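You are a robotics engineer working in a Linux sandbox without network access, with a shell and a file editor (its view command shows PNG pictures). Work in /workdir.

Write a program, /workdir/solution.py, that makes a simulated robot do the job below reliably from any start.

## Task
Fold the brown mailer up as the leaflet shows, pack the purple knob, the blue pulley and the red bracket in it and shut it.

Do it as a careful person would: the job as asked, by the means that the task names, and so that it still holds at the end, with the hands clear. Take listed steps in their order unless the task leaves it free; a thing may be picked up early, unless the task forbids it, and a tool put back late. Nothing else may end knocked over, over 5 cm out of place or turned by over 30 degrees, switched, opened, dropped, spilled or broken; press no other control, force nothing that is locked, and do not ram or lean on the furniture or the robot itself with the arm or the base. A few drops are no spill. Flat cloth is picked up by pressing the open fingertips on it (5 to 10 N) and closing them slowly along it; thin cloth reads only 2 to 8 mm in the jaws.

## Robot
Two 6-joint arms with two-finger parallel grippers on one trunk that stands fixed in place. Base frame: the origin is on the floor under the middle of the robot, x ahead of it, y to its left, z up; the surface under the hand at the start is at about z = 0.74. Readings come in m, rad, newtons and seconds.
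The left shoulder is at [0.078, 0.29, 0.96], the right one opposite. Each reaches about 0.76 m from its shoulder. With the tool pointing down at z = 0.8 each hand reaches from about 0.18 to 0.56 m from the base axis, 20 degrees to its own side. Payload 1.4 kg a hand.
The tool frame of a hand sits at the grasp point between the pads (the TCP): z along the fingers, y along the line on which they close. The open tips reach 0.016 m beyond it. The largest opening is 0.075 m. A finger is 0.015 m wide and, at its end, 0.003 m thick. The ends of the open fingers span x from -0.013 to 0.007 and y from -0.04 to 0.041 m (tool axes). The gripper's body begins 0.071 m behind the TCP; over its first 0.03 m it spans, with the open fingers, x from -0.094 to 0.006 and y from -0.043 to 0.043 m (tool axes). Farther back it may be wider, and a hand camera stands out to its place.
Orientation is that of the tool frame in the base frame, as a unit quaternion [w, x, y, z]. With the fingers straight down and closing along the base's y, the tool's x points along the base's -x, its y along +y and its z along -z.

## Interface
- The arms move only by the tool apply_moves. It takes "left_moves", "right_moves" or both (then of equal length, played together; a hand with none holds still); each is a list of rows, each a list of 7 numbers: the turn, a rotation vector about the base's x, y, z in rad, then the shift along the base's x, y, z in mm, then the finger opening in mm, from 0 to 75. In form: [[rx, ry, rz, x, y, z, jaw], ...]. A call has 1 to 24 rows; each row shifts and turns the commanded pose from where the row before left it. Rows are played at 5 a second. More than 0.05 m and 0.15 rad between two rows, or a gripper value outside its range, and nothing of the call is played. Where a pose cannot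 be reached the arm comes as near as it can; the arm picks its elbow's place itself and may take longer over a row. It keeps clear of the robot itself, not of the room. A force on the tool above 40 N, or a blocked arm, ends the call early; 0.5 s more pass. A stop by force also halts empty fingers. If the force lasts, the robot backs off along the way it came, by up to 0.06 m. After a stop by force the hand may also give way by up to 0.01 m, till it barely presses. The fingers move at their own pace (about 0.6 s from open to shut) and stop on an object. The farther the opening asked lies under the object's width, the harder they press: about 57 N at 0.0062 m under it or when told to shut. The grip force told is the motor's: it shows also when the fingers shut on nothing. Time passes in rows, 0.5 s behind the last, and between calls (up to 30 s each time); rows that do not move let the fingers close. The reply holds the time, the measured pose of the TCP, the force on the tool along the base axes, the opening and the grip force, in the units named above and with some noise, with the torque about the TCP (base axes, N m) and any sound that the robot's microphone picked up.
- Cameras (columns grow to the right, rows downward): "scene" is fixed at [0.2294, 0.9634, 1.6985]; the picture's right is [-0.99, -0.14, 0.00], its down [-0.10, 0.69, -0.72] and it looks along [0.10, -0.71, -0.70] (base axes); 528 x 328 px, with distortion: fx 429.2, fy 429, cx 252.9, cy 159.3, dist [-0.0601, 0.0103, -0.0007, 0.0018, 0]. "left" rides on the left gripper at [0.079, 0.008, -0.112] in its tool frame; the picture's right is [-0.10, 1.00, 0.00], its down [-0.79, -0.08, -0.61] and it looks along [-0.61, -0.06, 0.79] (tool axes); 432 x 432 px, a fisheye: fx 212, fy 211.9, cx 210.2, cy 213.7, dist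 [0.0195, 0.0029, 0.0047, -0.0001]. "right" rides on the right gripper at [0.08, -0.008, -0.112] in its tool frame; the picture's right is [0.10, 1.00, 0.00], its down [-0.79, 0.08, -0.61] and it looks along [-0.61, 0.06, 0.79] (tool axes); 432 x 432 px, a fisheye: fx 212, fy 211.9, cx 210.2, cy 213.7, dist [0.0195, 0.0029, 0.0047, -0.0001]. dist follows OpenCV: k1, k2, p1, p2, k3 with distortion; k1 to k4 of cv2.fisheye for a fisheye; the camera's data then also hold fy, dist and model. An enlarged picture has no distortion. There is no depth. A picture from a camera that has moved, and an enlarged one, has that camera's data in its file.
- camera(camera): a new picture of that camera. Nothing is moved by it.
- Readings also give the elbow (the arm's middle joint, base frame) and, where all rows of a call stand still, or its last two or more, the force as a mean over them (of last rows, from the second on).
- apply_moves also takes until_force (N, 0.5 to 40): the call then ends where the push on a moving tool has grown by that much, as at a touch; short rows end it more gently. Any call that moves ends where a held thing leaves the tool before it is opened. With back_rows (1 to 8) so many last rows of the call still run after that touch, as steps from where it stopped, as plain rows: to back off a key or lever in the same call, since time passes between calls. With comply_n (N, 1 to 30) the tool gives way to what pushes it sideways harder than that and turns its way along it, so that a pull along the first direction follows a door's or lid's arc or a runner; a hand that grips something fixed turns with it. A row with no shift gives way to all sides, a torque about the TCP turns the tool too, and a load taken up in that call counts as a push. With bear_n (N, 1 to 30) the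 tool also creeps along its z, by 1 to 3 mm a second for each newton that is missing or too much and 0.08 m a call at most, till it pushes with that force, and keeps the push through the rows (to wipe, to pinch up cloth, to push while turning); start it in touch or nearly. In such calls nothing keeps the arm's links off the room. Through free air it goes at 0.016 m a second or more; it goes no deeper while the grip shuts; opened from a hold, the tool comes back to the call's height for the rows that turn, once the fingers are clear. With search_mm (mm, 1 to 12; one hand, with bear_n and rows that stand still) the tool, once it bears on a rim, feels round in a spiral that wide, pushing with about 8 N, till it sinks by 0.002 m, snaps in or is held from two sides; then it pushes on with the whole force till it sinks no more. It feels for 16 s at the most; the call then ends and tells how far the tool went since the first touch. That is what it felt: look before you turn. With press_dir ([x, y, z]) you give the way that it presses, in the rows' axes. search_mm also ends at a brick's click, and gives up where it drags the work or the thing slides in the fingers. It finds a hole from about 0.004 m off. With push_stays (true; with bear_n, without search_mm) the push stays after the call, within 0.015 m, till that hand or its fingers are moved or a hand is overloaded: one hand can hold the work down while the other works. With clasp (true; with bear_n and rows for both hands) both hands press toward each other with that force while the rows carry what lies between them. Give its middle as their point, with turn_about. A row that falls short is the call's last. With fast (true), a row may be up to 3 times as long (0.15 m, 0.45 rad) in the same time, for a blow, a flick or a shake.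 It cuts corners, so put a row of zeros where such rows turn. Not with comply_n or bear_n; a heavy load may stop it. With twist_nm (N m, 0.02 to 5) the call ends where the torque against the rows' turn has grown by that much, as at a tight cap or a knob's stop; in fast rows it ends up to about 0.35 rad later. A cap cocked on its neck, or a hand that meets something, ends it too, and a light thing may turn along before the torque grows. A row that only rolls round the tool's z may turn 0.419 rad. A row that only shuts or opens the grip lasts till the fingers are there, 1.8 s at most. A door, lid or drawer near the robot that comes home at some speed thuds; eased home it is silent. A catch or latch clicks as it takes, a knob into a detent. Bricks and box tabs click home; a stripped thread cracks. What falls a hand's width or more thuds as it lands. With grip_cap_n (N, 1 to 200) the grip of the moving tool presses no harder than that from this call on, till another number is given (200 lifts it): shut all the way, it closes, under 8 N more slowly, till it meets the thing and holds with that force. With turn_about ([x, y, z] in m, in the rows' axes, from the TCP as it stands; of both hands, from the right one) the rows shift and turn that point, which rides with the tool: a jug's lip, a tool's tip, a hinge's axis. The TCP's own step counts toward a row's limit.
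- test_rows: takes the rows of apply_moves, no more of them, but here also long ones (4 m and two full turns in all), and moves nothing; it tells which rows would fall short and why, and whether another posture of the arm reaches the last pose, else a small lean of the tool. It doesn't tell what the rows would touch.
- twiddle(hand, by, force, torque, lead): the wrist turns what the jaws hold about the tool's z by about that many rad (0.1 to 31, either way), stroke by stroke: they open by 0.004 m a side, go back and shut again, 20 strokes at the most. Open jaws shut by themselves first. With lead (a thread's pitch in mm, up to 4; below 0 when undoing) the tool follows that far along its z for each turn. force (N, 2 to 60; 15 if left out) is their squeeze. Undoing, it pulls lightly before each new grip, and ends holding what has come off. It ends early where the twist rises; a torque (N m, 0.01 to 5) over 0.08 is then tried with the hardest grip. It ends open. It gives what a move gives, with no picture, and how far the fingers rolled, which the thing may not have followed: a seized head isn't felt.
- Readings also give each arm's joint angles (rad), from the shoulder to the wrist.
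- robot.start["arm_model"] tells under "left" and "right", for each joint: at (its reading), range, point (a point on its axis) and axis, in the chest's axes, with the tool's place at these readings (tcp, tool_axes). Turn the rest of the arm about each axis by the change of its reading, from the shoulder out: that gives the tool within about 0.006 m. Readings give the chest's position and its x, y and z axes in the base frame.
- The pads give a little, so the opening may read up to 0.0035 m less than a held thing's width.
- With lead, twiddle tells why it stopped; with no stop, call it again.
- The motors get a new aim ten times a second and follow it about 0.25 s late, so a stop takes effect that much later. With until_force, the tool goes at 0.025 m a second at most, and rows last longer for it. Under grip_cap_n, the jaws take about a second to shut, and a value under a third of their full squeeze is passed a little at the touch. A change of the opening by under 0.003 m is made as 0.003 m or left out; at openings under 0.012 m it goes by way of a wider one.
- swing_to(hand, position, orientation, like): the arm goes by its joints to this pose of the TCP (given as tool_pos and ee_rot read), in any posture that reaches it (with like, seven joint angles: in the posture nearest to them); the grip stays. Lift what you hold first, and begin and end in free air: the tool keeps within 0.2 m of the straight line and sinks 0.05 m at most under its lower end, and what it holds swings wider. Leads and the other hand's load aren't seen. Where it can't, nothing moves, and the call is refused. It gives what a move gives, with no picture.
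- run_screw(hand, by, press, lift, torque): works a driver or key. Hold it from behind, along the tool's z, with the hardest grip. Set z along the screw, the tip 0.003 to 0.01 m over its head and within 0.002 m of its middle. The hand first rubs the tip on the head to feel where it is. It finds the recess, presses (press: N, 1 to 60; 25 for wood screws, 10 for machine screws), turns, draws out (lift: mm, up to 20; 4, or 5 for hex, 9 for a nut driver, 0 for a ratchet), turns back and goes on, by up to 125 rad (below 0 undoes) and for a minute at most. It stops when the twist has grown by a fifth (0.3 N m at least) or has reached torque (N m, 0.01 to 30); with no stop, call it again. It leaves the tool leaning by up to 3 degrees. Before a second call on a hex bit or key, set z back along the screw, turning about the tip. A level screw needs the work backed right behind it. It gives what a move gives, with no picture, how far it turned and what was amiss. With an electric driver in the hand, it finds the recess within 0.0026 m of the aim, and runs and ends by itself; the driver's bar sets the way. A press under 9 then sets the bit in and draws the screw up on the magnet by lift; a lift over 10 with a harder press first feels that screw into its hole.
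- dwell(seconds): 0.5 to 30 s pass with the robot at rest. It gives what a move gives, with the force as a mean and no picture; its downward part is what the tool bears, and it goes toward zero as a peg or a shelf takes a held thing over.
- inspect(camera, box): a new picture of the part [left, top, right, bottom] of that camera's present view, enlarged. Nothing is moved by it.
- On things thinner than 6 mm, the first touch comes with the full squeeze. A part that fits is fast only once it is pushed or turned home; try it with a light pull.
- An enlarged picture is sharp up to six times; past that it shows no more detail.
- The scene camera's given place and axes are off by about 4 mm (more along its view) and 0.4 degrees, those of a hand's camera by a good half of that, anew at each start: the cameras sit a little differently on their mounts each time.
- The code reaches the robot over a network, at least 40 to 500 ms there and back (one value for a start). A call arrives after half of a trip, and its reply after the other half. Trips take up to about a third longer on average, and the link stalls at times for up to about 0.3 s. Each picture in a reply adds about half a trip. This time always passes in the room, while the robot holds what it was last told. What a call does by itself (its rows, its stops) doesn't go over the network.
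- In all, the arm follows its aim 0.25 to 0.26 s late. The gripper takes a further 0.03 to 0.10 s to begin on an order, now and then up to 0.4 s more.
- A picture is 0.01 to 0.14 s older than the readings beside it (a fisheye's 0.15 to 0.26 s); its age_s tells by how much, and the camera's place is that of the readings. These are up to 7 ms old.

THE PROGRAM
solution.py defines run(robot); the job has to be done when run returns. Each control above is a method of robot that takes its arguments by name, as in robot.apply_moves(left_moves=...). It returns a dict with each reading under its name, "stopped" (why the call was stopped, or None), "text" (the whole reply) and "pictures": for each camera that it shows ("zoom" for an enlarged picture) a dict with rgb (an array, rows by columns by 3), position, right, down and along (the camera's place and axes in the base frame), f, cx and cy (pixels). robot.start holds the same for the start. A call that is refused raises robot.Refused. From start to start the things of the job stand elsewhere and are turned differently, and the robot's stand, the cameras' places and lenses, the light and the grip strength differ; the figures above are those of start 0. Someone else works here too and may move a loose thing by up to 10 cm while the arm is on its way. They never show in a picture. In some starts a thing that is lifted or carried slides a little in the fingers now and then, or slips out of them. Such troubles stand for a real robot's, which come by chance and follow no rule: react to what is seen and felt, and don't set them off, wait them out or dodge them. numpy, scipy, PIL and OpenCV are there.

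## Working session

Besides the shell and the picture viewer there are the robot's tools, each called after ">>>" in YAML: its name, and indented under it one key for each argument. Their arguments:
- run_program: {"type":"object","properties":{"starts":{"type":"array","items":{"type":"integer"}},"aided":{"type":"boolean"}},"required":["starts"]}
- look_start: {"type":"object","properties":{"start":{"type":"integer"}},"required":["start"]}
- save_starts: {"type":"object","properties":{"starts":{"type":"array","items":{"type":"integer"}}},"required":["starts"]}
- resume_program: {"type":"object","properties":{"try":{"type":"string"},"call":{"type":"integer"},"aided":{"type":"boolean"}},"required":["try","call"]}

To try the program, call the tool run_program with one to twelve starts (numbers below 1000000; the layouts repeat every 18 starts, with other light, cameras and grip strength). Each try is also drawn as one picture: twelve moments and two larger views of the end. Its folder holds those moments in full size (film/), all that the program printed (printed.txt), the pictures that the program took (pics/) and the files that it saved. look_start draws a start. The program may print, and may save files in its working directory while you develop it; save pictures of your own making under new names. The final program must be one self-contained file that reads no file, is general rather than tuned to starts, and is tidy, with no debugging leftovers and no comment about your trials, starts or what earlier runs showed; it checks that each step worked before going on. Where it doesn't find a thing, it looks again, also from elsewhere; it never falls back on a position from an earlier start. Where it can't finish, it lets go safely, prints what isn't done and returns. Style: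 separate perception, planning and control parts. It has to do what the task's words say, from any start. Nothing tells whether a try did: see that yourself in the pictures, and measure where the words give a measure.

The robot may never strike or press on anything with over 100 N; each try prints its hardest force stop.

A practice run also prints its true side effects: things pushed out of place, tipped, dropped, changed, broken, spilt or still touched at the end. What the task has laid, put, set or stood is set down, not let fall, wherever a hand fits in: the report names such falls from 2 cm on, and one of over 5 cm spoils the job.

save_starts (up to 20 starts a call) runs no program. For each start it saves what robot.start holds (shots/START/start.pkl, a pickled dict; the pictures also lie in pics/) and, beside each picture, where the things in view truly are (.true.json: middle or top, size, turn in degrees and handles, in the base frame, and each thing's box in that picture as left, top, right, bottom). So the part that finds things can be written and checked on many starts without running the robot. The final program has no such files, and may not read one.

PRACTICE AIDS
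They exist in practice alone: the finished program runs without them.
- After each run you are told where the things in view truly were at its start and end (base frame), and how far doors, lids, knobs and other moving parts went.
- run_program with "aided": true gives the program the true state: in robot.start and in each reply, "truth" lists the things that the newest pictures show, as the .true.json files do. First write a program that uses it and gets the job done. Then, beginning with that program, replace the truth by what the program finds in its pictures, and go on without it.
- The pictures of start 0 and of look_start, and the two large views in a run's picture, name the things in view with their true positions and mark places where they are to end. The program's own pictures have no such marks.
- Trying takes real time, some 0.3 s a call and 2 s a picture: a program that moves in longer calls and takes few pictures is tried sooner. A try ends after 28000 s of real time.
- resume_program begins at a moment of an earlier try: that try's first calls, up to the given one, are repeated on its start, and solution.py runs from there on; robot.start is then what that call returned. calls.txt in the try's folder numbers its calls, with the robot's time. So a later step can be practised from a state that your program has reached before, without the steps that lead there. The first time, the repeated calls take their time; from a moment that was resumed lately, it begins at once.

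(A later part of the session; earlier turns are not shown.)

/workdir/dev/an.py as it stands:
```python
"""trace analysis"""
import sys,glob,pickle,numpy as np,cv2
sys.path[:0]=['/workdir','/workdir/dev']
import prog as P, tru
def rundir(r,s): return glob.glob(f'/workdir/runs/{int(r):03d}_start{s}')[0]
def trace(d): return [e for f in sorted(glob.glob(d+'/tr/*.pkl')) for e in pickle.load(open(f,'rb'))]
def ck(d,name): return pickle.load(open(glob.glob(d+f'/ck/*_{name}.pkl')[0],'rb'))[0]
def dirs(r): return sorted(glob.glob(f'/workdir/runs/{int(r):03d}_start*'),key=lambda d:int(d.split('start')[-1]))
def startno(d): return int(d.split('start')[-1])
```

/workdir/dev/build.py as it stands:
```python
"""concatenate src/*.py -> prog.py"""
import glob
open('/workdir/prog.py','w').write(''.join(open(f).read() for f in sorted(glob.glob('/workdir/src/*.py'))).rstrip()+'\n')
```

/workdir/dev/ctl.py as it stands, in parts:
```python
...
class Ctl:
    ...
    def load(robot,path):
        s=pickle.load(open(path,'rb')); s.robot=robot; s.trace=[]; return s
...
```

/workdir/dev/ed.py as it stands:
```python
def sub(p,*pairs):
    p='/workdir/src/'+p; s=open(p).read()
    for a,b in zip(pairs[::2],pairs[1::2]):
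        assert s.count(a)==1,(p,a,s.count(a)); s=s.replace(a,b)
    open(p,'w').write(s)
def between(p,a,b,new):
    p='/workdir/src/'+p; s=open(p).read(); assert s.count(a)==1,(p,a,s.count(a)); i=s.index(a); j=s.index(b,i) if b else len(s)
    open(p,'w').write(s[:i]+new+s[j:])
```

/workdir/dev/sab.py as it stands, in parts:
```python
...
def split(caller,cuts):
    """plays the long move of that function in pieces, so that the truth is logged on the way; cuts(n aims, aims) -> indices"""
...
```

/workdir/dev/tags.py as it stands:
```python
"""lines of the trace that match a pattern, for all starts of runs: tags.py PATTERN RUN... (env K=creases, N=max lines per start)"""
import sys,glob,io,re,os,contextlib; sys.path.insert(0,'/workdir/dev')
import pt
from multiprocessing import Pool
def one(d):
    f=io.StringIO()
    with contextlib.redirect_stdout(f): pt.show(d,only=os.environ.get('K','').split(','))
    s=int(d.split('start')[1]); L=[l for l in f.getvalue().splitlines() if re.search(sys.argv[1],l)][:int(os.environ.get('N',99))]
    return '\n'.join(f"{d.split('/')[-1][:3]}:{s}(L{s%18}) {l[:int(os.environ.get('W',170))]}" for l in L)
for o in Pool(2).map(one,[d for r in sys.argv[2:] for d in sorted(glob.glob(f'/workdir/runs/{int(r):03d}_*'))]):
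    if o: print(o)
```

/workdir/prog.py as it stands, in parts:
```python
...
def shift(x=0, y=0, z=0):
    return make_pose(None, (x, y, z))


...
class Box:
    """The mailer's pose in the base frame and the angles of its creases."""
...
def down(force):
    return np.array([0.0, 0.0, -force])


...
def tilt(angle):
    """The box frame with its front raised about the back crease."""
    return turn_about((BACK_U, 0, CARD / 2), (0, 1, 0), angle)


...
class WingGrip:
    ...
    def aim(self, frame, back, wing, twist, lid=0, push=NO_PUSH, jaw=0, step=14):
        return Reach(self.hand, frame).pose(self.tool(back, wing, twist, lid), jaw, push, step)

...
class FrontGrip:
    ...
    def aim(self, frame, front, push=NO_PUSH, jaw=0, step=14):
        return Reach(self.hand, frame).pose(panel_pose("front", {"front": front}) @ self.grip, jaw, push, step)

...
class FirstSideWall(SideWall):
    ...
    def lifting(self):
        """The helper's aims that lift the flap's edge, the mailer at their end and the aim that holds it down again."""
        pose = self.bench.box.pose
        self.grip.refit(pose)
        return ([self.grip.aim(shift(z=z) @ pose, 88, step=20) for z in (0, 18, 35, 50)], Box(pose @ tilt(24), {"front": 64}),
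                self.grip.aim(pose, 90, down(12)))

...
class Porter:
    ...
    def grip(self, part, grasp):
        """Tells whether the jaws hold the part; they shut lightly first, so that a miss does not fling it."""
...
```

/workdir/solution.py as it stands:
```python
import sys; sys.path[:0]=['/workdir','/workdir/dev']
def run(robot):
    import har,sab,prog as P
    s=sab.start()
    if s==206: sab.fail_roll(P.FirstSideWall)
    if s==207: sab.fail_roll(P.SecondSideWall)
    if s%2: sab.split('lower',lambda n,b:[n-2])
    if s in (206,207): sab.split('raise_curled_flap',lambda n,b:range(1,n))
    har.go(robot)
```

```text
truly, parts that move: brown mailer right inner wall turns from 90 (shut) to 0 (open) degrees: 0 at the start, 0 to 112.3 on the way, 97.6 at the end; brown mailer right wall top turns from 90 (shut) to 0 (open) degrees: 0 at the start, 0 to 98.3 on the way, 81.6 at the end; brown mailer right outer wall turns from 90 (shut) to 0 (open) degrees: 0 at the start, 0 to 90.4 on the way, 89.6 at the end; brown mailer right front ear turns from 90 (shut) to 0 (open) degrees: -0 at the start, -0 to 164.5 on the way, 89.5 at the end; brown mailer left back ear turns from 90 (shut) to 0 (open) degrees: 0 at the start, -37.7 to 168.8 on the way, 89.6 at the end; brown mailer left outer wall turns from 90 (shut) to 0 (open) degrees: 0 at the start, 0 to 90.5 on the way, 89.6 at the end; brown mailer right back ear turns from 90 (shut) to 0 (open) degrees: 0 at the start, -37.7 to 152.7 on the way, 89.6 at the end; brown mailer left wall top turns from 90 (shut) to 0 (open) degrees: 0 at the start, 0 to 99 on the way, 80.5 at the end
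t 797.1 calls 525 cpu 36

start 918809: the program ran to its end; ended at 874 s after 468 calls; force stops 0; side effects: none; picture: runs/085_start918809/film.png
truly, at the start (base frame, m): brown mailer middle [0.374, -0.089, 0.741], turned -88.0 degrees; purple knob middle [0.559, 0.2, 0.75], turned -150.0 degrees; brown mailer inside top [0.378, -0.089, 0.743], turned -88.0 degrees; blue pulley middle [0.263, -0.311, 0.75], turned 73.0 degrees; red bracket middle [0.521, -0.28, 0.75], turned 109.0 degrees; brown mailer left front ear middle [0.281, 0.03, 0.741], turned to -0.0 degrees (shut 90.0, open 0.0); brown mailer left wall top middle [0.369, 0.07, 0.741], turned to 0.0 degrees (shut 90.0, open 0.0); brown mailer left outer wall middle [0.37, 0.038, 0.741], turned to 0.0 degrees (shut 90.0, open 0.0); brown mailer left inner wall middle [0.368, 0.102, 0.741], turned to 0.0 degrees (shut 90.0, open 0.0); brown mailer right front ear middle [0.288, -0.214, 0.741], turned to -0.0 degrees (shut 90.0, open 0.0); brown mailer front wall middle [0.283, -0.092, 0.741], turned to 0.0 degrees (shut 90.0, open 0.0); brown mailer right wall top middle [0.378, -0.249, 0.741], turned to 0.0 degrees (shut 90.0, open 0.0); brown mailer right inner wall middle [0.379, -0.281, 0.741], turned to 0.0 degrees (shut 90.0, open 0.0); brown mailer right outer wall middle [0.377, -0.217, 0.741], turned to 0.0 degrees (shut 90.0, open 0.0); brown mailer left back ear middle [0.459, 0.035, 0.741], turned to 0.0 degrees (shut 90.0, open 0.0); crank middle [0.406, -0.41, 0.766], turned 90.0 degrees
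truly, at the end (base frame, m): brown mailer right wall top middle [0.364, -0.137, 0.8], turned to 80.5 degrees (shut 90.0, open 0.0); brown mailer left wall top middle [0.379, 0.052, 0.8], turned to 81.9 degrees (shut 90.0, open 0.0); brown mailer right lid wing middle [0.365, -0.129, 0.776], turned to 91.2 degrees (shut 90.0, open 0.0); brown mailer right outer wall middle [0.364, -0.141, 0.771], turned to 89.6 degrees (shut 90.0, open 0.0); brown mailer right inner wall middle [0.364, -0.134, 0.772], turned to 98.7 degrees (shut 90.0, open 0.0); brown mailer left lid wing middle [0.378, 0.043, 0.776], turned to 94.0 degrees (shut 90.0, open 0.0); brown mailer left outer wall middle [0.379, 0.056, 0.771], turned to 89.6 degrees (shut 90.0, open 0.0); brown mailer left inner wall middle [0.378, 0.049, 0.772], turned to 97.3 degrees (shut 90.0, open 0.0); brown mailer lid middle [0.372, -0.042, 0.797], turned to 91.0 degrees (shut 90.0, open 0.0); brown mailer front wall middle [0.31, -0.038, 0.77], turned to 89.3 degrees (shut 90.0, open 0.0); brown mailer tuck flap middle [0.313, -0.038, 0.769], turned to 88.6 degrees (shut 90.0, open 0.0); brown mailer back wall middle [0.432, -0.047, 0.771], turned to 91.1 degrees (shut 90.0, open 0.0); crank middle [0.406, -0.41, 0.766], turned 90.0 degrees; red hex driver middle [0.535, 0.334, 0.818], turned -90.0 degrees; spool pinion middle [0.476, -0.396, 0.774], turned -90.0 degrees; crank gear middle [0.476, -0.466, 0.783], turned -90.0 degrees
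truly, parts that move: brown mailer left front ear turns from 90 (shut) to 0 (open) degrees: -0 at the start, -0 to 165.4 on the way, 89.5 at the end; brown mailer left wall top turns from 90 (shut) to 0 (open) degrees: 0 at the start, 0 to 98.7 on the way, 81.9 at the end; brown mailer left outer wall turns from 90 (shut) to 0 (open) degrees: 0 at the start, 0 to 90.4 on the way, 89.6 at the end; brown mailer left inner wall turns from 90 (shut) to 0 (open) degrees: 0 at the start, 0 to 111.8 on the way, 97.3 at the end; brown mailer right front ear turns from 90 (shut) to 0 (open) degrees: -0 at the start, -3 to 165.9 on the way, 89.6 at the end; brown mailer front wall turns from 90 (shut) to 0 (open) degrees: 0 at the start, -0.2 to 90.4 on the way, 89.3 at the end; brown mailer right wall top turns from 90 (shut) to 0 (open) degrees: 0 at the start, 0 to 98.5 on the way, 80.5 at the end; brown mailer right inner wall turns from 90 (shut) to 0 (open) degrees: 0 at the start, 0 to 110.9 on the way, 98.7 at the end
t 872.2 calls 468 cpu 22
```

```bash
cd /workdir; cp prog.py solution.py; K=L,T W=120 N=4 python3 dev/tags.py ' lower:| move:' 85 | awk '{c[$1]++; if (c[$1]==2||(c[$1]==3 && $0 ~ /\/115/)) print}' | cut -c1-130; python3 dev/pt.py 85 206 0 260 | grep -B7 -A3 "stopped in row" | cut -c1-170 | head -14
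```

```text
085:128148(L6) 491 751s lower:2341 T(350,33,3) d[-12,8,0,0,0,0] L78/72 T108/115 |L e-4,3,-3 r1 w40.8
085:206(L8) 551 744s lower:2341 T(374,-30,5) d[0,12,0,0,0,1] L80/72 T116 |L e-4,3,-6 r1 w38.3
085:207(L9) 508 773s lower:2341 T(383,43,-6) d[7,-1,0,0,0,0] L72 T130/115 |R e4,1,3 r2 w39.1
085:228378(L12) 458 678s lower:2341 T(372,-42,4) d[1,-9,0,0,0,0] L78/72 T119/115 |L e-2,3,-5 r1 w38.6
085:237240(L0) 474 824s lower:2341 T(375,41,-5) d[-1,-3,0,0,0,0] L78/72 T113 |R e-3,-4,-4 r1 w38.6
085:264308(L14) 483 799s lower:2341 T(362,30,4) d[-2,6,0,0,0,1] L77/72 T111/115 |L e-3,1,-2 r1 w41.0
085:380314(L10) 488 756s lower:2341 T(365,55,4) d[-8,13,0,0,0,0] L79/72 T110/115 |L e-5,1,-1 r0 w40.7
085:545883(L15) 512 769s lower:2341 T(373,48,4) d[9,-2,0,0,0,1] L62/4 T115/66 |L e-9,4,-1 r2 w33.4
085:545883(L15) 514 772s lower:2341 T(373,48,4) d[9,-2,0,0,0,0] L79/72 T103/115 |L e-8,5,-2 r2 w40.5
085:727347(L3) 482 681s lower:2341 T(360,-24,4) d[-3,-1,0,0,0,0] L59/2 T128/64 |L e-1,0,1 r0 w31.6
085:829081(L1) 473 666s lower:2341 T(362,-52,5) d[-9,3,0,0,0,0] L57/1 T128/69 |L e-1,2,3 r1 w31.8
085:918809(L17) 455 840s lower:2341 T(373,-42,-5) d[0,5,0,0,0,0] L55/2 T131/79 |R e2,-2,5 r1 w33.1
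085:918809(L17) 457 843s lower:2341 T(373,-42,-5) d[0,5,0,0,0,0] L79/72 T120/115 |R e-1,-3,-3 r1 w38.5
085:969251(L5) 474 809s lower:2341 T(361,-61,4) d[-10,-5,0,0,0,0] L57/1 T125/70 |L e-2,1,4 r0 w31.5
085:969251(L5) 476 812s lower:2341 T(362,-61,4) d[-10,-5,0,0,0,0] L77/72 T111/115 |L e-4,2,-2 r1 w39.8
171 212s fold_ear:1842 T(400,18,-1) d[2,10,0,0,0,1] |L e-1,-1,0 r1 w2.5 |R e-3,-1,-3 r1 w0.0
173 217s fold_ear:1844 T(400,18,-1) d[2,10,0,0,0,0] B74/84 beR155/-18 |L e-1,-1,0 r1 w2.5 |R e6,-1,2 r1 w0.0
176 226s fold_ear:1851 T(400,18,-1) d[2,10,0,0,0,0] beR92 |L e-2,-1,0 r1 w2.5 |R e-2,-2,-3 r0 w0.0
178 231s fold_ears:1867 T(400,18,-1) d[2,10,0,0,0,0] |L e-1,-1,0 r1 w2.5 |R e1,-2,0 r0 w0.0
179 231s LOOK fold_ears:1867 T(400,18,-1) d[1,10,0,0,0,0] fit 148 0.98
181 236s lift_flap:1890 T(393,17,-1) d[-10,9,-4,1,-1,0] F63 |L e0,-1,2 r1 w2.5 |R e-2,1,-1 r1 w0.0
183 237s lift_flap:1891 T(393,19,-1) d[-10,11,-4,1,-1,0] |L e0,0,2 r1 w2.5 |R e-2,-2,-5 r2 w0.0
   # 185 apply_moves stop stopped in row 6 (left hand): the force on the tool passed its limit at 40 N (the readings are from after the stop); the commanded pose is now t
185 239s lift_flap:1892 T(402,13,-1) d[4,5,0,0,0,0] F87/64 oR18/0 tR8/0 iR8/0 be-13/-18 |L e0,0,0 r0 w2.6 |R e0,0,0 r0 w0.0
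   # 185 SETBACK Setback('stopped in row 6 (left hand): the force on the tool passed its limit at 40 N (the readings are from after the stop); the commanded pose is now t
187 241s withdraw:1490 T(402,13,-2) d[4,5,-4,2,0,0] tR-0 iR-0 |R e-3,1,0 r0 w29.9
189 244s withdraw:1490 T(422,9,-5) d[23,2,0,0,0,-3] F50/64 oR4/0 |L e0,1,1 r0 w29.6
191 247s take_stock:1507 T(422,9,-5) d[23,2,0,0,0,-3] |L e-4,2,0 r0 w29.6 |R e-3,0,0 r1 w29.9
```

```bash
cd /workdir; cat > dev/forces.py <<'E'
"""largest end-of-move force readings by code line"""
import sys,glob,collections; sys.path.insert(0,'/workdir/dev')
import an,numpy as np
D=collections.defaultdict(list)
for r in sys.argv[1:]:
    for d in sorted(glob.glob(f'/workdir/runs/{int(r):03d}_*')):
        for e in an.trace(d):
            if e['kind']=='move':
                for n,h in e['hands'].items():
                    if h['force'] is not None: D[e['tag']].append((np.linalg.norm(h['force']),np.linalg.norm(h['push']),d.split('start')[1]+n[0]))
for k,v in sorted(D.items(),key=lambda kv:-max(kv[1])[0])[:16]:
    v.sort(reverse=True); print(k,' '.join(f'{a:.0f}/{p:.0f}' for a,p,_ in v[:9]),v[0][2])
E
python3 dev/forces.py 85; python3 - <<'E'
import pickle,sys,numpy as np
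np.set_printoptions(precision=2,suppress=True,linewidth=200)
for d,n in (('085_start206',185),('084_start206',185),('083_start206',185)):
  for k in (n-2,n):
    name,kw,r=pickle.load(open(f'/workdir/runs/{d}/rec/{k:04d}.pkl','rb'))
    if name=='apply_moves': print(d,k,r['left_tool_pos'],r['left_wrist_force'],r['left_joint angles'],r['stopped'])
  if name=='apply_moves' and 'left_moves' in kw: print(np.array(kw['left_moves'])[:,:6].T)
E
grep -n "class FrontGrip" -A26 src/5_planning.py
```

```text
bring_to_place:1685 22/13 21/13 21/13 19/13 18/13 17/13 16/13 16/13 15/13 380314l
crease_back:1714 22/17 21/17 21/17 21/17 20/17 20/17 20/17 20/17 20/17 380314l
crease_back:1713 22/17 22/17 21/17 21/17 20/17 20/17 18/17 18/17 18/17 545883l
bring_to_place:1690 22/13 21/13 21/13 19/13 19/13 18/13 17/13 17/13 17/13 545883l
pry_wing:1662 22/19 21/19 20/19 19/19 19/19 18/19 18/19 16/19 16/19 207r
bring_to_place:1692 21/13 21/13 21/13 18/13 17/13 17/13 16/13 16/13 16/13 380314l
press_top:1956 21/19 21/19 20/19 20/19 20/19 20/19 19/19 19/19 19/19 207r
pry_wing:1667 21/19 19/19 18/19 18/19 18/19 18/19 17/19 17/19 16/19 207r
pry_wing:1670 20/19 19/19 18/19 18/19 18/19 18/19 17/19 17/19 15/19 207r
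press_home:2351 19/14 18/14 17/14 17/14 17/14 17/14 16/14 16/14 16/14 264308l
crease_back:1729 18/19 18/19 18/19 17/19 17/19 16/19 16/19 16/19 16/19 380314l
set_down:2147 18/4 14/4 12/4 12/4 11/4 11/4 11/4 10/4 10/4 829081r
crease_back:1732 17/19 17/19 17/19 17/19 17/19 16/19 16/19 16/19 16/19 918809r
lower:2341 17/15 16/15 16/15 15/15 15/15 15/15 15/15 15/15 15/15 264308r
hold_down:2331 17/15 16/15 16/15 16/15 15/15 15/15 15/15 15/15 15/15 727347r
lower:2340 16/15 16/15 16/15 16/15 15/15 15/15 15/15 14/15 14/15 264308r
085_start206 183 [0.3274, 0.0801, 0.8496] [-2.0, 2.5, 0.6] [0.665, 0.23, 0.0, 2.108, 0.476, 1.342, -0.773] None
085_start206 185 [0.3316, 0.0761, 0.7997] [0.6, 0.7, 0.6] [0.661, 0.363, 0.0, 2.175, 0.272, 1.33, -0.773] stopped in row 6 (left hand): the force on the tool passed its limit at 40 N (the readings are from after the stop); the commanded pose is now the measured one
[[  0.01  -0.    -0.    -0.     0.04   0.05]
 [  0.02   0.     0.     0.     0.07   0.06]
 [  0.     0.     0.     0.    -0.     0.  ]
 [ -4.11  -0.5   -0.27  -0.27  -7.   -12.23]
 [  3.07   0.25   0.13   0.13   9.19  12.17]
 [-23.33 -16.98  -8.99  -8.99  -7.42 -11.26]]
084_start206 183 [0.322, 0.0814, 0.839] [-0.3, 1.9, 1.3] [0.675, 0.236, 0.0, 2.154, 0.426, 1.349, -0.768] None
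084_start206 185 [0.3222, 0.0793, 0.7854] [-2.4, 3.2, 11.5] [0.663, 0.4, 0.0, 2.185, 0.265, 1.316, -0.775] None
[[  0.01  -0.    -0.    -0.     0.04   0.05]
 [  0.02   0.     0.     0.     0.06   0.06]
 [  0.     0.     0.     0.    -0.     0.  ]
 [ -4.34  -0.48  -0.26  -0.26  -6.97 -12.33]
 [  3.32   0.25   0.14   0.14   8.96  12.17]
 [-23.11 -16.98  -8.99  -8.99  -6.96 -10.57]]
083_start206 185 [0.326, 0.0835, 0.7891] [-1.1, 0.6, 11.5] [0.649, 0.391, 0.0, 2.178, 0.284, 1.316, -0.782] None
[[0. 0. 0. 0. 0. 0. 0. 0. 0. 0. 0. 0. 0. 0. 0. 0. 0. 0. 0. 0. 0. 0.]
 [0. 0. 0. 0. 0. 0. 0. 0. 0. 0. 0. 0. 0. 0. 0. 0. 0. 0. 0. 0. 0. 0.]
 [0. 0. 0. 0. 0. 0. 0. 0. 0. 0. 0. 0. 0. 0. 0. 0. 0. 0. 0. 0. 0. 0.]
 [0. 0. 0. 0. 0. 0. 0. 0. 0. 0. 0. 0. 0. 0. 0. 0. 0. 0. 0. 0. 0. 0.]
 [0. 0. 0. 0. 0. 0. 0. 0. 0. 0. 0. 0. 0. 0. 0. 0. 0. 0. 0. 0. 0. 0.]
 [0. 0. 0. 0. 0. 0. 0. 0. 0. 0. 0. 0. 0. 0. 0. 0. 0. 0. 0. 0. 0. 0.]]
134:class FrontGrip:
135-    """The poses of a hand that pinches the front wall."""
136-
137-    SPOT = 70
138-
139-    def __init__(self, hand, v=SPOT):
140-        self.hand = hand
141-        turn = rot_y(-90) @ square_attitude(-90, 0, 22)
142-        self.grip = make_pose(turn, [-92, v, CARD / 2] - turn @ PAD_MIDDLE)
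143-
144-    def aim(self, frame, front, push=NO_PUSH, jaw=0, step=14):
145-        return Reach(self.hand, frame).pose(panel_pose("front", {"front": front}) @ self.grip, jaw, push, step)
146-
147-    def refit(self, frame):
148-        """Takes over where the pads truly sit; returns the wall's angle, which is that of the pads."""
149-        tool = Reach(self.hand, frame).local(self.hand.tool())
150-        front = np.degrees(np.arctan2(tool[0, 1], tool[2, 1]))
151-        self.grip = inverse(panel_pose("front", {"front": front})) @ tool
152-        return front
153-
154-
155-def curl_pose(outer, top, inner, lean_v, jaw=0, gap=None):
156-    """The tool whose inner finger leads the inner wall round, and its opening.
157-
158-    With a gap, the jaws open until the other finger stands that far off the outer wall.
159-    """
160-    folds = {"outer": outer, "top": top, "inner": inner}
```

```bash
cd /workdir; cat > /tmp/e2.py <<'E'
import sys; sys.path.insert(0,'/workdir/dev')
from ed import *
sub('7_steps.py','''        return ([self.grip.aim(shift(z=z) @ pose, 88, step=20) for z in (0, 18, 35, 50)], Box(pose @ tilt(24), {"front": 64}),
                self.grip.aim(pose, 90, down(12)))''','''        rising = [self.grip.aim(shift(z=z) @ pose, 88, step=20 if z else 5) for z in (0, 18, 35, 50)]
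        return rising, Box(pose @ tilt(24), {"front": 64}), self.grip.aim(pose, 90, down(12))''')
E
python3 /tmp/e2.py; python3 dev/build.py; cp prog.py dev/prog_086.py; cp prog.py solution.py; python3 -c "
import random; random.seed(86); print([18*random.randrange(100,55000)+l for l in (2,4,7,8,9,11,13,16,15,12,0,6)])"; grep -n "open(\|pickle\|import " solution.py
```

```text
[935516, 919354, 38401, 657926, 376317, 878465, 15979, 908548, 84003, 836652, 594252, 875238]
8:import itertools
9:import re
10:from collections import namedtuple
11:from contextlib import suppress
12:from dataclasses import dataclass, field, replace
14:import cv2
15:import numpy as np
16:from scipy.optimize import least_squares, minimize
```

>>> run_program:
  starts: [935516,919354,38401,657926,376317,878465,15979,908548,84003,836652,594252,875238]
  aided: false

```text
start 935516: the program ran to its end; ended at 819 s after 502 calls; force stops 0; side effects: none; picture: runs/086_start935516/film.png
truly, at the start (base frame, m): brown mailer middle [0.334, -0.041, 0.741], turned -107.0 degrees; purple knob middle [0.512, 0.137, 0.75], turned -25.0 degrees; brown mailer inside top [0.337, -0.042, 0.743], turned -107.0 degrees; blue pulley middle [0.494, -0.355, 0.75], turned 173.0 degrees; red bracket middle [0.346, -0.38, 0.75], turned 149.0 degrees; brown mailer front wall middle [0.248, -0.014, 0.741], turned to 0.0 degrees (shut 90.0, open 0.0); brown mailer left front ear middle [0.285, 0.103, 0.741], turned to -0.0 degrees (shut 90.0, open 0.0); brown mailer right inner wall middle [0.276, -0.224, 0.741], turned to 0.0 degrees (shut 90.0, open 0.0); brown mailer right wall top middle [0.286, -0.193, 0.741], turned to 0.0 degrees (shut 90.0, open 0.0); brown mailer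 left outer wall middle [0.372, 0.081, 0.741], turned to 0.0 degrees (shut 90.0, open 0.0); brown mailer right outer wall middle [0.296, -0.162, 0.741], turned to 0.0 degrees (shut 90.0, open 0.0); brown mailer right front ear middle [0.212, -0.131, 0.741], turned to -0.0 degrees (shut 90.0, open 0.0); brown mailer right back ear middle [0.382, -0.184, 0.741], turned to 0.0 degrees (shut 90.0, open 0.0); brown mailer left wall top middle [0.381, 0.112, 0.741], turned to 0.0 degrees (shut 90.0, open 0.0); brown mailer back wall middle [0.42, -0.068, 0.741], turned to -0.0 degrees (shut 90.0, open 0.0); brown mailer left inner wall middle [0.391, 0.142, 0.741], turned to 0.0 degrees (shut 90.0, open 0.0)
truly, at the end (base frame, m): brown mailer left wall top middle [0.371, 0.051, 0.8], turned to 80.5 degrees (shut 90.0, open 0.0); brown mailer right wall top middle [0.382, -0.139, 0.8], turned to 82.2 degrees (shut 90.0, open 0.0); brown mailer left lid wing middle [0.371, 0.042, 0.776], turned to 92.3 degrees (shut 90.0, open 0.0); brown mailer left inner wall middle [0.371, 0.047, 0.772], turned to 98.7 degrees (shut 90.0, open 0.0); brown mailer left outer wall middle [0.371, 0.054, 0.771], turned to 89.6 degrees (shut 90.0, open 0.0); brown mailer right lid wing middle [0.381, -0.13, 0.776], turned to 92.1 degrees (shut 90.0, open 0.0); brown mailer right outer wall middle [0.382, -0.143, 0.771], turned to 89.6 degrees (shut 90.0, open 0.0); brown mailer right inner wall middle [0.382, -0.136, 0.772], turned to 97.0 degrees (shut 90.0, open 0.0); brown mailer lid middle [0.377, -0.044, 0.797], turned to 91.0 degrees (shut 90.0, open 0.0); brown mailer front wall middle [0.315, -0.048, 0.77], turned to 89.3 degrees (shut 90.0, open 0.0); brown mailer tuck flap middle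 [0.318, -0.048, 0.769], turned to 88.5 degrees (shut 90.0, open 0.0); brown mailer back wall middle [0.437, -0.041, 0.771], turned to 91.1 degrees (shut 90.0, open 0.0); red hex driver middle [0.535, 0.284, 0.818], turned -90.0 degrees; crank middle [0.406, -0.46, 0.766], turned 90.0 degrees; spool pinion middle [0.476, -0.446, 0.774], turned -90.0 degrees; tool stand middle [0.503, 0.33, 0.763], turned -90.0 degrees
truly, parts that move: brown mailer front wall turns from 90 (shut) to 0 (open) degrees: 0 at the start, 0 to 89.8 on the way, 89.3 at the end; brown mailer left front ear turns from 90 (shut) to 0 (open) degrees: -0 at the start, -0.5 to 163 on the way, 89.5 at the end; brown mailer right inner wall turns from 90 (shut) to 0 (open) degrees: 0 at the start, 0 to 110.8 on the way, 97 at the end; brown mailer right wall top turns from 90 (shut) to 0 (open) degrees: 0 at the start, 0 to 98.5 on the way, 82.2 at the end; brown mailer left outer wall turns from 90 (shut) to 0 (open) degrees: 0 at the start, 0 to 90.3 on the way, 89.6 at the end; brown mailer right outer wall turns from 90 (shut) to 0 (open) degrees: 0 at the start, 0 to 90.4 on the way, 89.6 at the end; brown mailer right front ear turns from 90 (shut) to 0 (open) degrees: -0 at the start, -0 to 172 on the way, 89.6 at the end; brown mailer right back ear turns from 90 (shut) to 0 (open) degrees: 0 at the start, -26.2 to 153.2 on the way, 89.6 at the end

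start 919354: the program ran to its end; ended at 713 s after 466 calls; force stops 0; side effects: none; picture: runs/086_start919354/film.png
truly, at the start (base frame, m): brown mailer middle [0.32, -0.01, 0.741], turned -71.0 degrees; purple knob middle [0.521, 0.238, 0.75], turned -118.0 degrees; brown mailer inside top [0.324, -0.009, 0.743], turned -71.0 degrees; blue pulley middle [0.534, -0.234, 0.75], turned 15.0 degrees; red bracket middle [0.287, -0.295, 0.75], turned 56.0 degrees; brown mailer right inner wall middle [0.383, -0.191, 0.741], turned to 0.0 degrees (shut 90.0, open 0.0); brown mailer right front ear middle [0.276, -0.155, 0.741], turned to -0.0 degrees (shut 90.0, open 0.0); brown mailer right wall top middle [0.373, -0.161, 0.741], turned to 0.0 degrees (shut 90.0, open 0.0); brown mailer right outer wall middle [0.362, -0.13, 0.741], turned to 0.0 degrees (shut 90.0, open 0.0); crank middle [0.356, -0.36, 0.766], turned 90.0 degrees; spool pinion middle [0.426, -0.346, 0.774], turned -90.0 degrees; brown mailer left outer wall middle [0.278, 0.11, 0.741], turned to 0.0 degrees (shut 90.0, open 0.0); brown mailer left wall top middle [0.267, 0.141, 0.741], turned to 0.0 degrees (shut 90.0, open 0.0); brown mailer left front ear middle [0.195, 0.076, 0.741], turned to -0.0 degrees (shut 90.0, open 0.0); brown mailer left inner wall middle [0.257, 0.171, 0.741], turned to 0.0 degrees (shut 90.0, open 0.0); brown mailer right back ear middle [0.445, -0.096, 0.741], turned to 0.0 degrees (shut 90.0, open 0.0)
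truly, at the end (base frame, m): brown mailer left wall top middle [0.36, 0.076, 0.8], turned to 80.6 degrees (shut 90.0, open 0.0); brown mailer right wall top middle [0.374, -0.114, 0.8], turned to 81.7 degrees (shut 90.0, open 0.0); brown mailer left lid wing middle [0.36, 0.066, 0.776], turned to 93.7 degrees (shut 90.0, open 0.0); brown mailer left inner wall middle [0.36, 0.072, 0.772], turned to 98.6 degrees (shut 90.0, open 0.0); brown mailer left outer wall middle [0.36, 0.079, 0.771], turned to 89.6 degrees (shut 90.0, open 0.0); brown mailer right lid wing middle [0.373, -0.105, 0.776], turned to 93.8 degrees (shut 90.0, open 0.0); brown mailer right outer wall middle [0.374, -0.118, 0.771], turned to 89.6 degrees (shut 90.0, open 0.0); brown mailer right inner wall middle [0.373, -0.11, 0.772], turned to 97.5 degrees (shut 90.0, open 0.0); brown mailer lid middle [0.367, -0.019, 0.797], turned to 91.0 degrees (shut 90.0, open 0.0); brown mailer front wall middle [0.305, -0.024, 0.77], turned to 89.2 degrees (shut 90.0, open 0.0); brown mailer tuck flap middle [0.308, -0.024, 0.769], turned to 88.6 degrees (shut 90.0, open 0.0); brown mailer back wall middle [0.428, -0.015, 0.771], turned to 91.2 degrees (shut 90.0, open 0.0); crank middle [0.356, -0.36, 0.766], turned 90.0 degrees; spool pinion middle [0.426, -0.346, 0.774], turned -90.0 degrees; crank gear middle [0.426, -0.416, 0.783], turned -90.0 degrees; red hex driver middle [0.485, 0.384, 0.818], turned -90.0 degrees
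truly, parts that move: brown mailer right inner wall turns from 90 (shut) to 0 (open) degrees: 0 at the start, -0.4 to 111.5 on the way, 97.5 at the end; brown mailer right front ear turns from 90 (shut) to 0 (open) degrees: -0 at the start, -0 to 171.7 on the way, 89.6 at the end; brown mailer right wall top turns from 90 (shut) to 0 (open) degrees: 0 at the start, -0.6 to 98.3 on the way, 81.7 at the end; brown mailer right outer wall turns from 90 (shut) to 0 (open) degrees: 0 at the start, 0 to 90.4 on the way, 89.6 at the end; brown mailer left outer wall turns from 90 (shut) to 0 (open) degrees: 0 at the start, 0 to 90 on the way, 89.6 at the end; brown mailer left wall top turns from 90 (shut) to 0 (open) degrees: 0 at the start, 0 to 98.4 on the way, 80.6 at the end; brown mailer left front ear turns from 90 (shut) to 0 (open) degrees: -0 at the start, -0.2 to 163.1 on the way, 89.5 at the end; brown mailer left inner wall turns from 90 (shut) to 0 (open) degrees: 0 at the start, 0 to 110.3 on the way, 98.6 at the end

start 38401: the program ran to its end; ended at 718 s after 487 calls; force stops 0; side effects: none; picture: runs/086_start38401/film.png
truly, at the start (base frame, m): brown mailer middle [0.306, -0.01, 0.741], turned -116.0 degrees; purple knob middle [0.511, 0.165, 0.75], turned 126.0 degrees; brown mailer inside top [0.31, -0.012, 0.743], turned -116.0 degrees; blue pulley middle [0.425, -0.283, 0.75], turned 157.0 degrees; red bracket middle [0.344, -0.264, 0.75], turned -168.0 degrees; brown mailer left outer wall middle [0.363, 0.104, 0.741], turned to 0.0 degrees (shut 90.0, open 0.0); brown mailer left front ear middle [0.28, 0.139, 0.741], turned to -0.0 degrees (shut 90.0, open 0.0); brown mailer right back ear middle [0.332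, -0.159, 0.741], turned to 0.0 degrees (shut 90.0, open 0.0); brown mailer left wall top middle [0.377, 0.133, 0.741], turned to 0.0 degrees (shut 90.0, open 0.0); brown mailer left inner wall middle [0.391, 0.162, 0.741], turned to 0.0 degrees (shut 90.0, open 0.0); brown mailer right lid wing middle [0.421, -0.187, 0.741], turned to 0.0 degrees (shut 90.0, open 0.0); brown mailer right wall top middle [0.236, -0.153, 0.741], turned to 0.0 degrees (shut 90.0, open 0.0); brown mailer right inner wall middle [0.222, -0.182, 0.741], turned to 0.0 degrees (shut 90.0, open 0.0); brown mailer right outer wall middle [0.25, -0.124, 0.741], turned to 0.0 degrees (shut 90.0, open 0.0); brown mailer front wall middle [0.225, 0.03, 0.741], turned to 0.0 degrees (shut 90.0, open 0.0); brown mailer left back ear middle [0.44, 0.06, 0.741], turned to 0.0 degrees (shut 90.0, open 0.0)
truly, at the end (base frame, m): brown mailer right wall top middle [0.363, -0.13, 0.8], turned to 80.4 degrees (shut 90.0, open 0.0); brown mailer left wall top middle [0.379, 0.059, 0.8], turned to 82.2 degrees (shut 90.0, open 0.0); brown mailer right lid wing middle [0.364, -0.122, 0.776], turned to 90.2 degrees (shut 90.0, open 0.0); brown mailer right inner wall middle [0.363, -0.126, 0.772], turned to 98.8 degrees (shut 90.0, open 0.0); brown mailer right outer wall middle [0.363, -0.134, 0.771], turned to 89.6 degrees (shut 90.0, open 0.0); brown mailer left lid wing middle [0.378, 0.05, 0.776], turned to 93.6 degrees (shut 90.0, open 0.0); brown mailer left outer wall middle [0.379, 0.063, 0.771], turned to 89.6 degrees (shut 90.0, open 0.0); brown mailer left inner wall middle [0.379, 0.056, 0.772], turned to 97.1 degrees (shut 90.0, open 0.0); brown mailer lid middle [0.372, -0.035, 0.797],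 turned to 91.3 degrees (shut 90.0, open 0.0); brown mailer front wall middle [0.309, -0.03, 0.77], turned to 89.4 degrees (shut 90.0, open 0.0); brown mailer tuck flap middle [0.313, -0.03, 0.769], turned to 88.3 degrees (shut 90.0, open 0.0); brown mailer back wall middle [0.432, -0.04, 0.771], turned to 90.9 degrees (shut 90.0, open 0.0); red hex driver middle [0.485, 0.334, 0.818], turned -90.0 degrees; crank middle [0.356, -0.41, 0.766], turned 90.0 degrees; spool pinion middle [0.426, -0.396, 0.774], turned -90.0 degrees; crank gear middle [0.426, -0.466, 0.783], turned -90.0 degrees
truly, parts that move: brown mailer left outer wall turns from 90 (shut) to 0 (open) degrees: 0 at the start, 0 to 90.4 on the way, 89.6 at the end; brown mailer left front ear turns from 90 (shut) to 0 (open) degrees: -0 at the start, -0 to 167.6 on the way, 89.5 at the end; brown mailer right back ear turns from 90 (shut) to 0 (open) degrees: 0 at the start, -27.8 to 165.4 on the way, 89.6 at the end; brown mailer left wall top turns from 90 (shut) to 0 (open) degrees: 0 at the start, 0 to 98.7 on the way, 82.2 at the end; brown mailer left inner wall turns from 90 (shut) to 0 (open) degrees: 0 at the start, 0 to 111.2 on the way, 97.1 at the end; brown mailer right lid wing turns from 90 (shut) to 0 (open) degrees: 0 at the start, 0 to 153 on the way, 90.2 at the end; brown mailer right wall top turns from 90 (shut) to 0 (open) degrees: 0 at the start, 0 to 98.7 on the way, 80.4 at the end; brown mailer right inner wall turns from 90 (shut) to 0 (open) degrees: 0 at the start, 0 to 103.8 on the way, 98.8 at the end

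start 657926: the program ran to its end; ended at 777 s after 487 calls; force stops 0; side effects: none; picture: runs/086_start657926/film.png
truly, at the start (base frame, m): brown mailer middle [0.262, -0.045, 0.741], turned -78.0 degrees; purple knob middle [0.536, 0.225, 0.75], turned -166.0 degrees; brown mailer inside top [0.266, -0.044, 0.743], turned -78.0 degrees; blue pulley middle [0.521, -0.147, 0.75], turned -118.0 degrees; red bracket middle [0.489, -0.226, 0.75], turned -36.0 degrees; brown mailer left back ear middle [0.323, 0.094, 0.741], turned to 0.0 degrees (shut 90.0, open 0.0); brown mailer left outer wall middle [0.235, 0.08, 0.741], turned to 0.0 degrees (shut 90.0, open 0.0); brown mailer left wall top middle [0.228, 0.111, 0.741], turned to 0.0 degrees (shut 90.0, open 0.0); brown mailer left lid wing middle [0.415, 0.1, 0.741], turned to 0.0 degrees (shut 90.0, open 0.0); bearing plate middle [0.27, -0.47, 0.744], turned -90.0 degrees; brown mailer left inner wall middle [0.221, 0.142, 0.741], turned to 0.0 degrees (shut 90.0, open 0.0); spacer tube middle [0.356, -0.502, 0.763], turned -90.0 degrees; spacer tube middle [0.356, -0.45, 0.763], turned -90.0 degrees; brown mailer back wall middle [0.351, -0.025, 0.741], turned to -0.0 degrees (shut 90.0, open 0.0); brown mailer lid middle [0.437, -0.006, 0.741], turned to -0.0 degrees (shut 90.0, open 0.0); crank middle [0.356, -0.36, 0.766], turned 90.0 degrees
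truly, at the end (base frame, m): brown mailer left wall top middle [0.364, 0.082, 0.8], turned to 80.5 degrees (shut 90.0, open 0.0); brown mailer right wall top middle [0.374, -0.108, 0.8], turned to 81.5 degrees (shut 90.0, open 0.0); brown mailer left lid wing middle [0.364, 0.073, 0.776], turned to 91.9 degrees (shut 90.0, open 0.0); brown mailer left inner wall middle [0.364, 0.078, 0.772], turned to 98.7 degrees (shut 90.0, open 0.0); brown mailer left outer wall middle [0.364, 0.085, 0.771], turned to 89.6 degrees (shut 90.0, open 0.0); brown mailer right lid wing middle [0.374, -0.098, 0.776], turned to 94.0 degrees (shut 90.0, open 0.0); brown mailer right outer wall middle [0.375, -0.111, 0.771], turned to 89.6 degrees (shut 90.0, open 0.0); brown mailer right inner wall middle [0.374, -0.104, 0.772], turned to 97.7 degrees (shut 90.0, open 0.0); brown mailer lid middle [0.37, -0.013, 0.797], turned to 91.1 degrees (shut 90.0, open 0.0); brown mailer front wall middle [0.307, -0.016, 0.77], turned to 89.2 degrees (shut 90.0, open 0.0); brown mailer tuck flap middle [0.31, -0.016, 0.769], turned to 88.5 degrees (shut 90.0, open 0.0); brown mailer back wall middle [0.43, -0.01, 0.771], turned to 91.2 degrees (shut 90.0, open 0.0); crank middle [0.356, -0.36, 0.766], turned 90.0 degrees; spool pinion middle [0.426, -0.346, 0.774], turned -90.0 degrees; red hex driver middle [0.485, 0.384, 0.818], turned -90.0 degrees; crank gear middle [0.426, -0.416, 0.783], turned -90.0 degrees
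truly, parts that move: brown mailer left back ear turns from 90 (shut) to 0 (open) degrees: 0 at the start, -28.4 to 164.1 on the way, 89.6 at the end; brown mailer left outer wall turns from 90 (shut) to 0 (open) degrees: 0 at the start, 0 to 90.5 on the way, 89.6 at the end; brown mailer left wall top turns from 90 (shut) to 0 (open) degrees: 0 at the start, 0 to 98.7 on the way, 80.5 at the end; brown mailer left lid wing turns from 90 (shut) to 0 (open) degrees: 0 at the start, 0 to 156.7 on the way, 91.9 at the end; brown mailer left inner wall turns from 90 (shut) to 0 (open) degrees: 0 at the start, 0 to 111.4 on the way, 98.7 at the end; brown mailer back wall turns from 90 (shut) to 0 (open) degrees: -0 at the start, -0 to 148.2 on the way, 91.2 at the end; brown mailer lid turns from 90 (shut) to 0 (open) degrees: -0 at the start, -4.2 to 91.1 on the way, 91.1 at the end; brown mailer right inner wall turns from 90 (shut) to 0 (open) degrees: 0 at the start, 0 to 110.6 on the way, 97.7 at the end

start 376317: the program ran to its end; ended at 700 s after 476 calls; force stops 0; side effects: none; picture: runs/086_start376317/film.png
truly, at the start (base frame, m): brown mailer middle [0.329, 0.055, 0.741], turned -113.0 degrees; purple knob middle [0.509, 0.237, 0.75], turned 167.0 degrees; brown mailer inside top [0.333, 0.053, 0.743], turned -113.0 degrees; blue pulley middle [0.555, -0.232, 0.75], turned -51.0 degrees; red bracket middle [0.389, -0.202, 0.75], turned 54.0 degrees; brown mailer left outer wall middle [0.38, 0.172, 0.741], turned to 0.0 degrees (shut 90.0, open 0.0); brown mailer left wall top middle [0.392, 0.202, 0.741], turned to 0.0 degrees (shut 90.0, open 0.0); brown mailer left front ear middle [0.295, 0.203, 0.741], turned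 to -0.0 degrees (shut 90.0, open 0.0); brown mailer left inner wall middle [0.405, 0.231, 0.741], turned to 0.0 degrees (shut 90.0, open 0.0); brown mailer left back ear middle [0.459, 0.132, 0.741], turned to 0.0 degrees (shut 90.0, open 0.0); brown mailer front wall middle [0.246, 0.091, 0.741], turned to 0.0 degrees (shut 90.0, open 0.0); brown mailer back wall middle [0.412, 0.019, 0.741], turned to -0.0 degrees (shut 90.0, open 0.0); brown mailer right inner wall middle [0.253, -0.121, 0.741], turned to 0.0 degrees (shut 90.0, open 0.0); brown mailer right wall top middle [0.266, -0.092, 0.741], turned to 0.0 degrees (shut 90.0, open 0.0); brown mailer left lid wing middle [0.538, 0.083, 0.741], turned to 0.0 degrees (shut 90.0, open 0.0); brown mailer right outer wall middle [0.279, -0.062, 0.741], turned to 0.0 degrees (shut 90.0, open 0.0)
truly, at the end (base frame, m): brown mailer left wall top middle [0.375, 0.141, 0.8], turned to 83.4 degrees (shut 90.0, open 0.0); brown mailer right wall top middle [0.358, -0.049, 0.8], turned to 81.0 degrees (shut 90.0, open 0.0); brown mailer left lid wing middle [0.374, 0.132, 0.776], turned to 92.5 degrees (shut 90.0, open 0.0); brown mailer right lid wing middle [0.359, -0.04, 0.776], turned to 91.9 degrees (shut 90.0, open 0.0); brown mailer left outer wall middle [0.375, 0.144, 0.771], turned to 89.6 degrees (shut 90.0, open 0.0); brown mailer left inner wall middle [0.374, 0.137, 0.772], turned to 95.8 degrees (shut 90.0, open 0.0); brown mailer right inner wall middle [0.358, -0.045, 0.772], turned to 98.2 degrees (shut 90.0, open 0.0); brown mailer right outer wall middle [0.358, -0.052, 0.771], turned to 89.6 degrees (shut 90.0, open 0.0); brown mailer lid middle [0.367, 0.046, 0.797], turned to 90.9 degrees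 (shut 90.0, open 0.0); brown mailer front wall middle [0.305, 0.051, 0.77], turned to 89.2 degrees (shut 90.0, open 0.0); brown mailer tuck flap middle [0.308, 0.051, 0.769], turned to 88.6 degrees (shut 90.0, open 0.0); brown mailer back wall middle [0.427, 0.041, 0.771], turned to 91.2 degrees (shut 90.0, open 0.0); crank middle [0.406, -0.31, 0.766], turned 90.0 degrees; spool pinion middle [0.476, -0.296, 0.774], turned -90.0 degrees; red hex driver middle [0.535, 0.434, 0.818], turned -90.0 degrees; crank gear middle [0.476, -0.366, 0.783], turned -90.0 degrees
truly, parts that move: brown mailer left outer wall turns from 90 (shut) to 0 (open) degrees: 0 at the start, 0 to 90.4 on the way, 89.6 at the end; brown mailer left wall top turns from 90 (shut) to 0 (open) degrees: 0 at the start, 0 to 98 on the way, 83.4 at the end; brown mailer left front ear turns from 90 (shut) to 0 (open) degrees: -0 at the start, -0 to 165.7 on the way, 89.5 at the end; brown mailer left inner wall turns from 90 (shut) to 0 (open) degrees: 0 at the start, 0 to 110.7 on the way, 95.8 at the end; brown mailer left back ear turns from 90 (shut) to 0 (open) degrees: 0 at the start, -12.8 to 148.9 on the way, 89.6 at the end; brown mailer front wall turns from 90 (shut) to 0 (open) degrees: 0 at the start, 0 to 89.7 on the way, 89.2 at the end; brown mailer back wall turns from 90 (shut) to 0 (open) degrees: -0 at the start, -0 to 142.1 on the way, 91.2 at the end; brown mailer right inner wall turns from 90 (shut) to 0 (open) degrees: 0 at the start, 0 to 110 on the way, 98.2 at the end

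start 878465: the program ran to its end; ended at 732 s after 451 calls; force stops 0; side effects: none; picture: runs/086_start878465/film.png
truly, at the start (base frame, m): brown mailer middle [0.253, -0.044, 0.741], turned -98.0 degrees; purple knob middle [0.511, 0.213, 0.75], turned 32.0 degrees; brown mailer inside top [0.257, -0.045, 0.743], turned -98.0 degrees; blue pulley middle [0.536, -0.252, 0.75], turned -135.0 degrees; red bracket middle [0.425, -0.301, 0.75], turned -179.0 degrees; brown mailer left back ear middle [0.359, 0.064, 0.741], turned to 0.0 degrees (shut 90.0, open 0.0); brown mailer left wall top middle [0.277, 0.114, 0.741], turned to 0.0 degrees (shut 90.0, open 0.0); brown mailer left outer wall middle [0.272, 0.082, 0.741], turned to 0.0 degrees (shut 90.0, open 0.0); brown mailer left inner wall middle [0.281, 0.146, 0.741], turned to 0.0 degrees (shut 90.0, open 0.0); brown mailer left lid wing middle [0.448, 0.037, 0.741], turned to 0.0 degrees (shut 90.0, open 0.0); brown mailer left front ear middle [0.183, 0.09, 0.741], turned to -0.0 degrees (shut 90.0, open 0.0); brown mailer back wall middle [0.343, -0.057, 0.741], turned to -0.0 degrees (shut 90.0, open 0.0); brown mailer lid middle [0.431, -0.07, 0.741], turned to -0.0 degrees (shut 90.0, open 0.0); brown mailer front wall middle [0.164, -0.031, 0.741], turned to 0.0 degrees (shut 90.0, open 0.0); brown mailer right back ear middle [0.324, -0.178, 0.741], turned to 0.0 degrees (shut 90.0, open 0.0); brown mailer right inner wall middle [0.225, -0.234, 0.741], turned to 0.0 degrees (shut 90.0, open 0.0)
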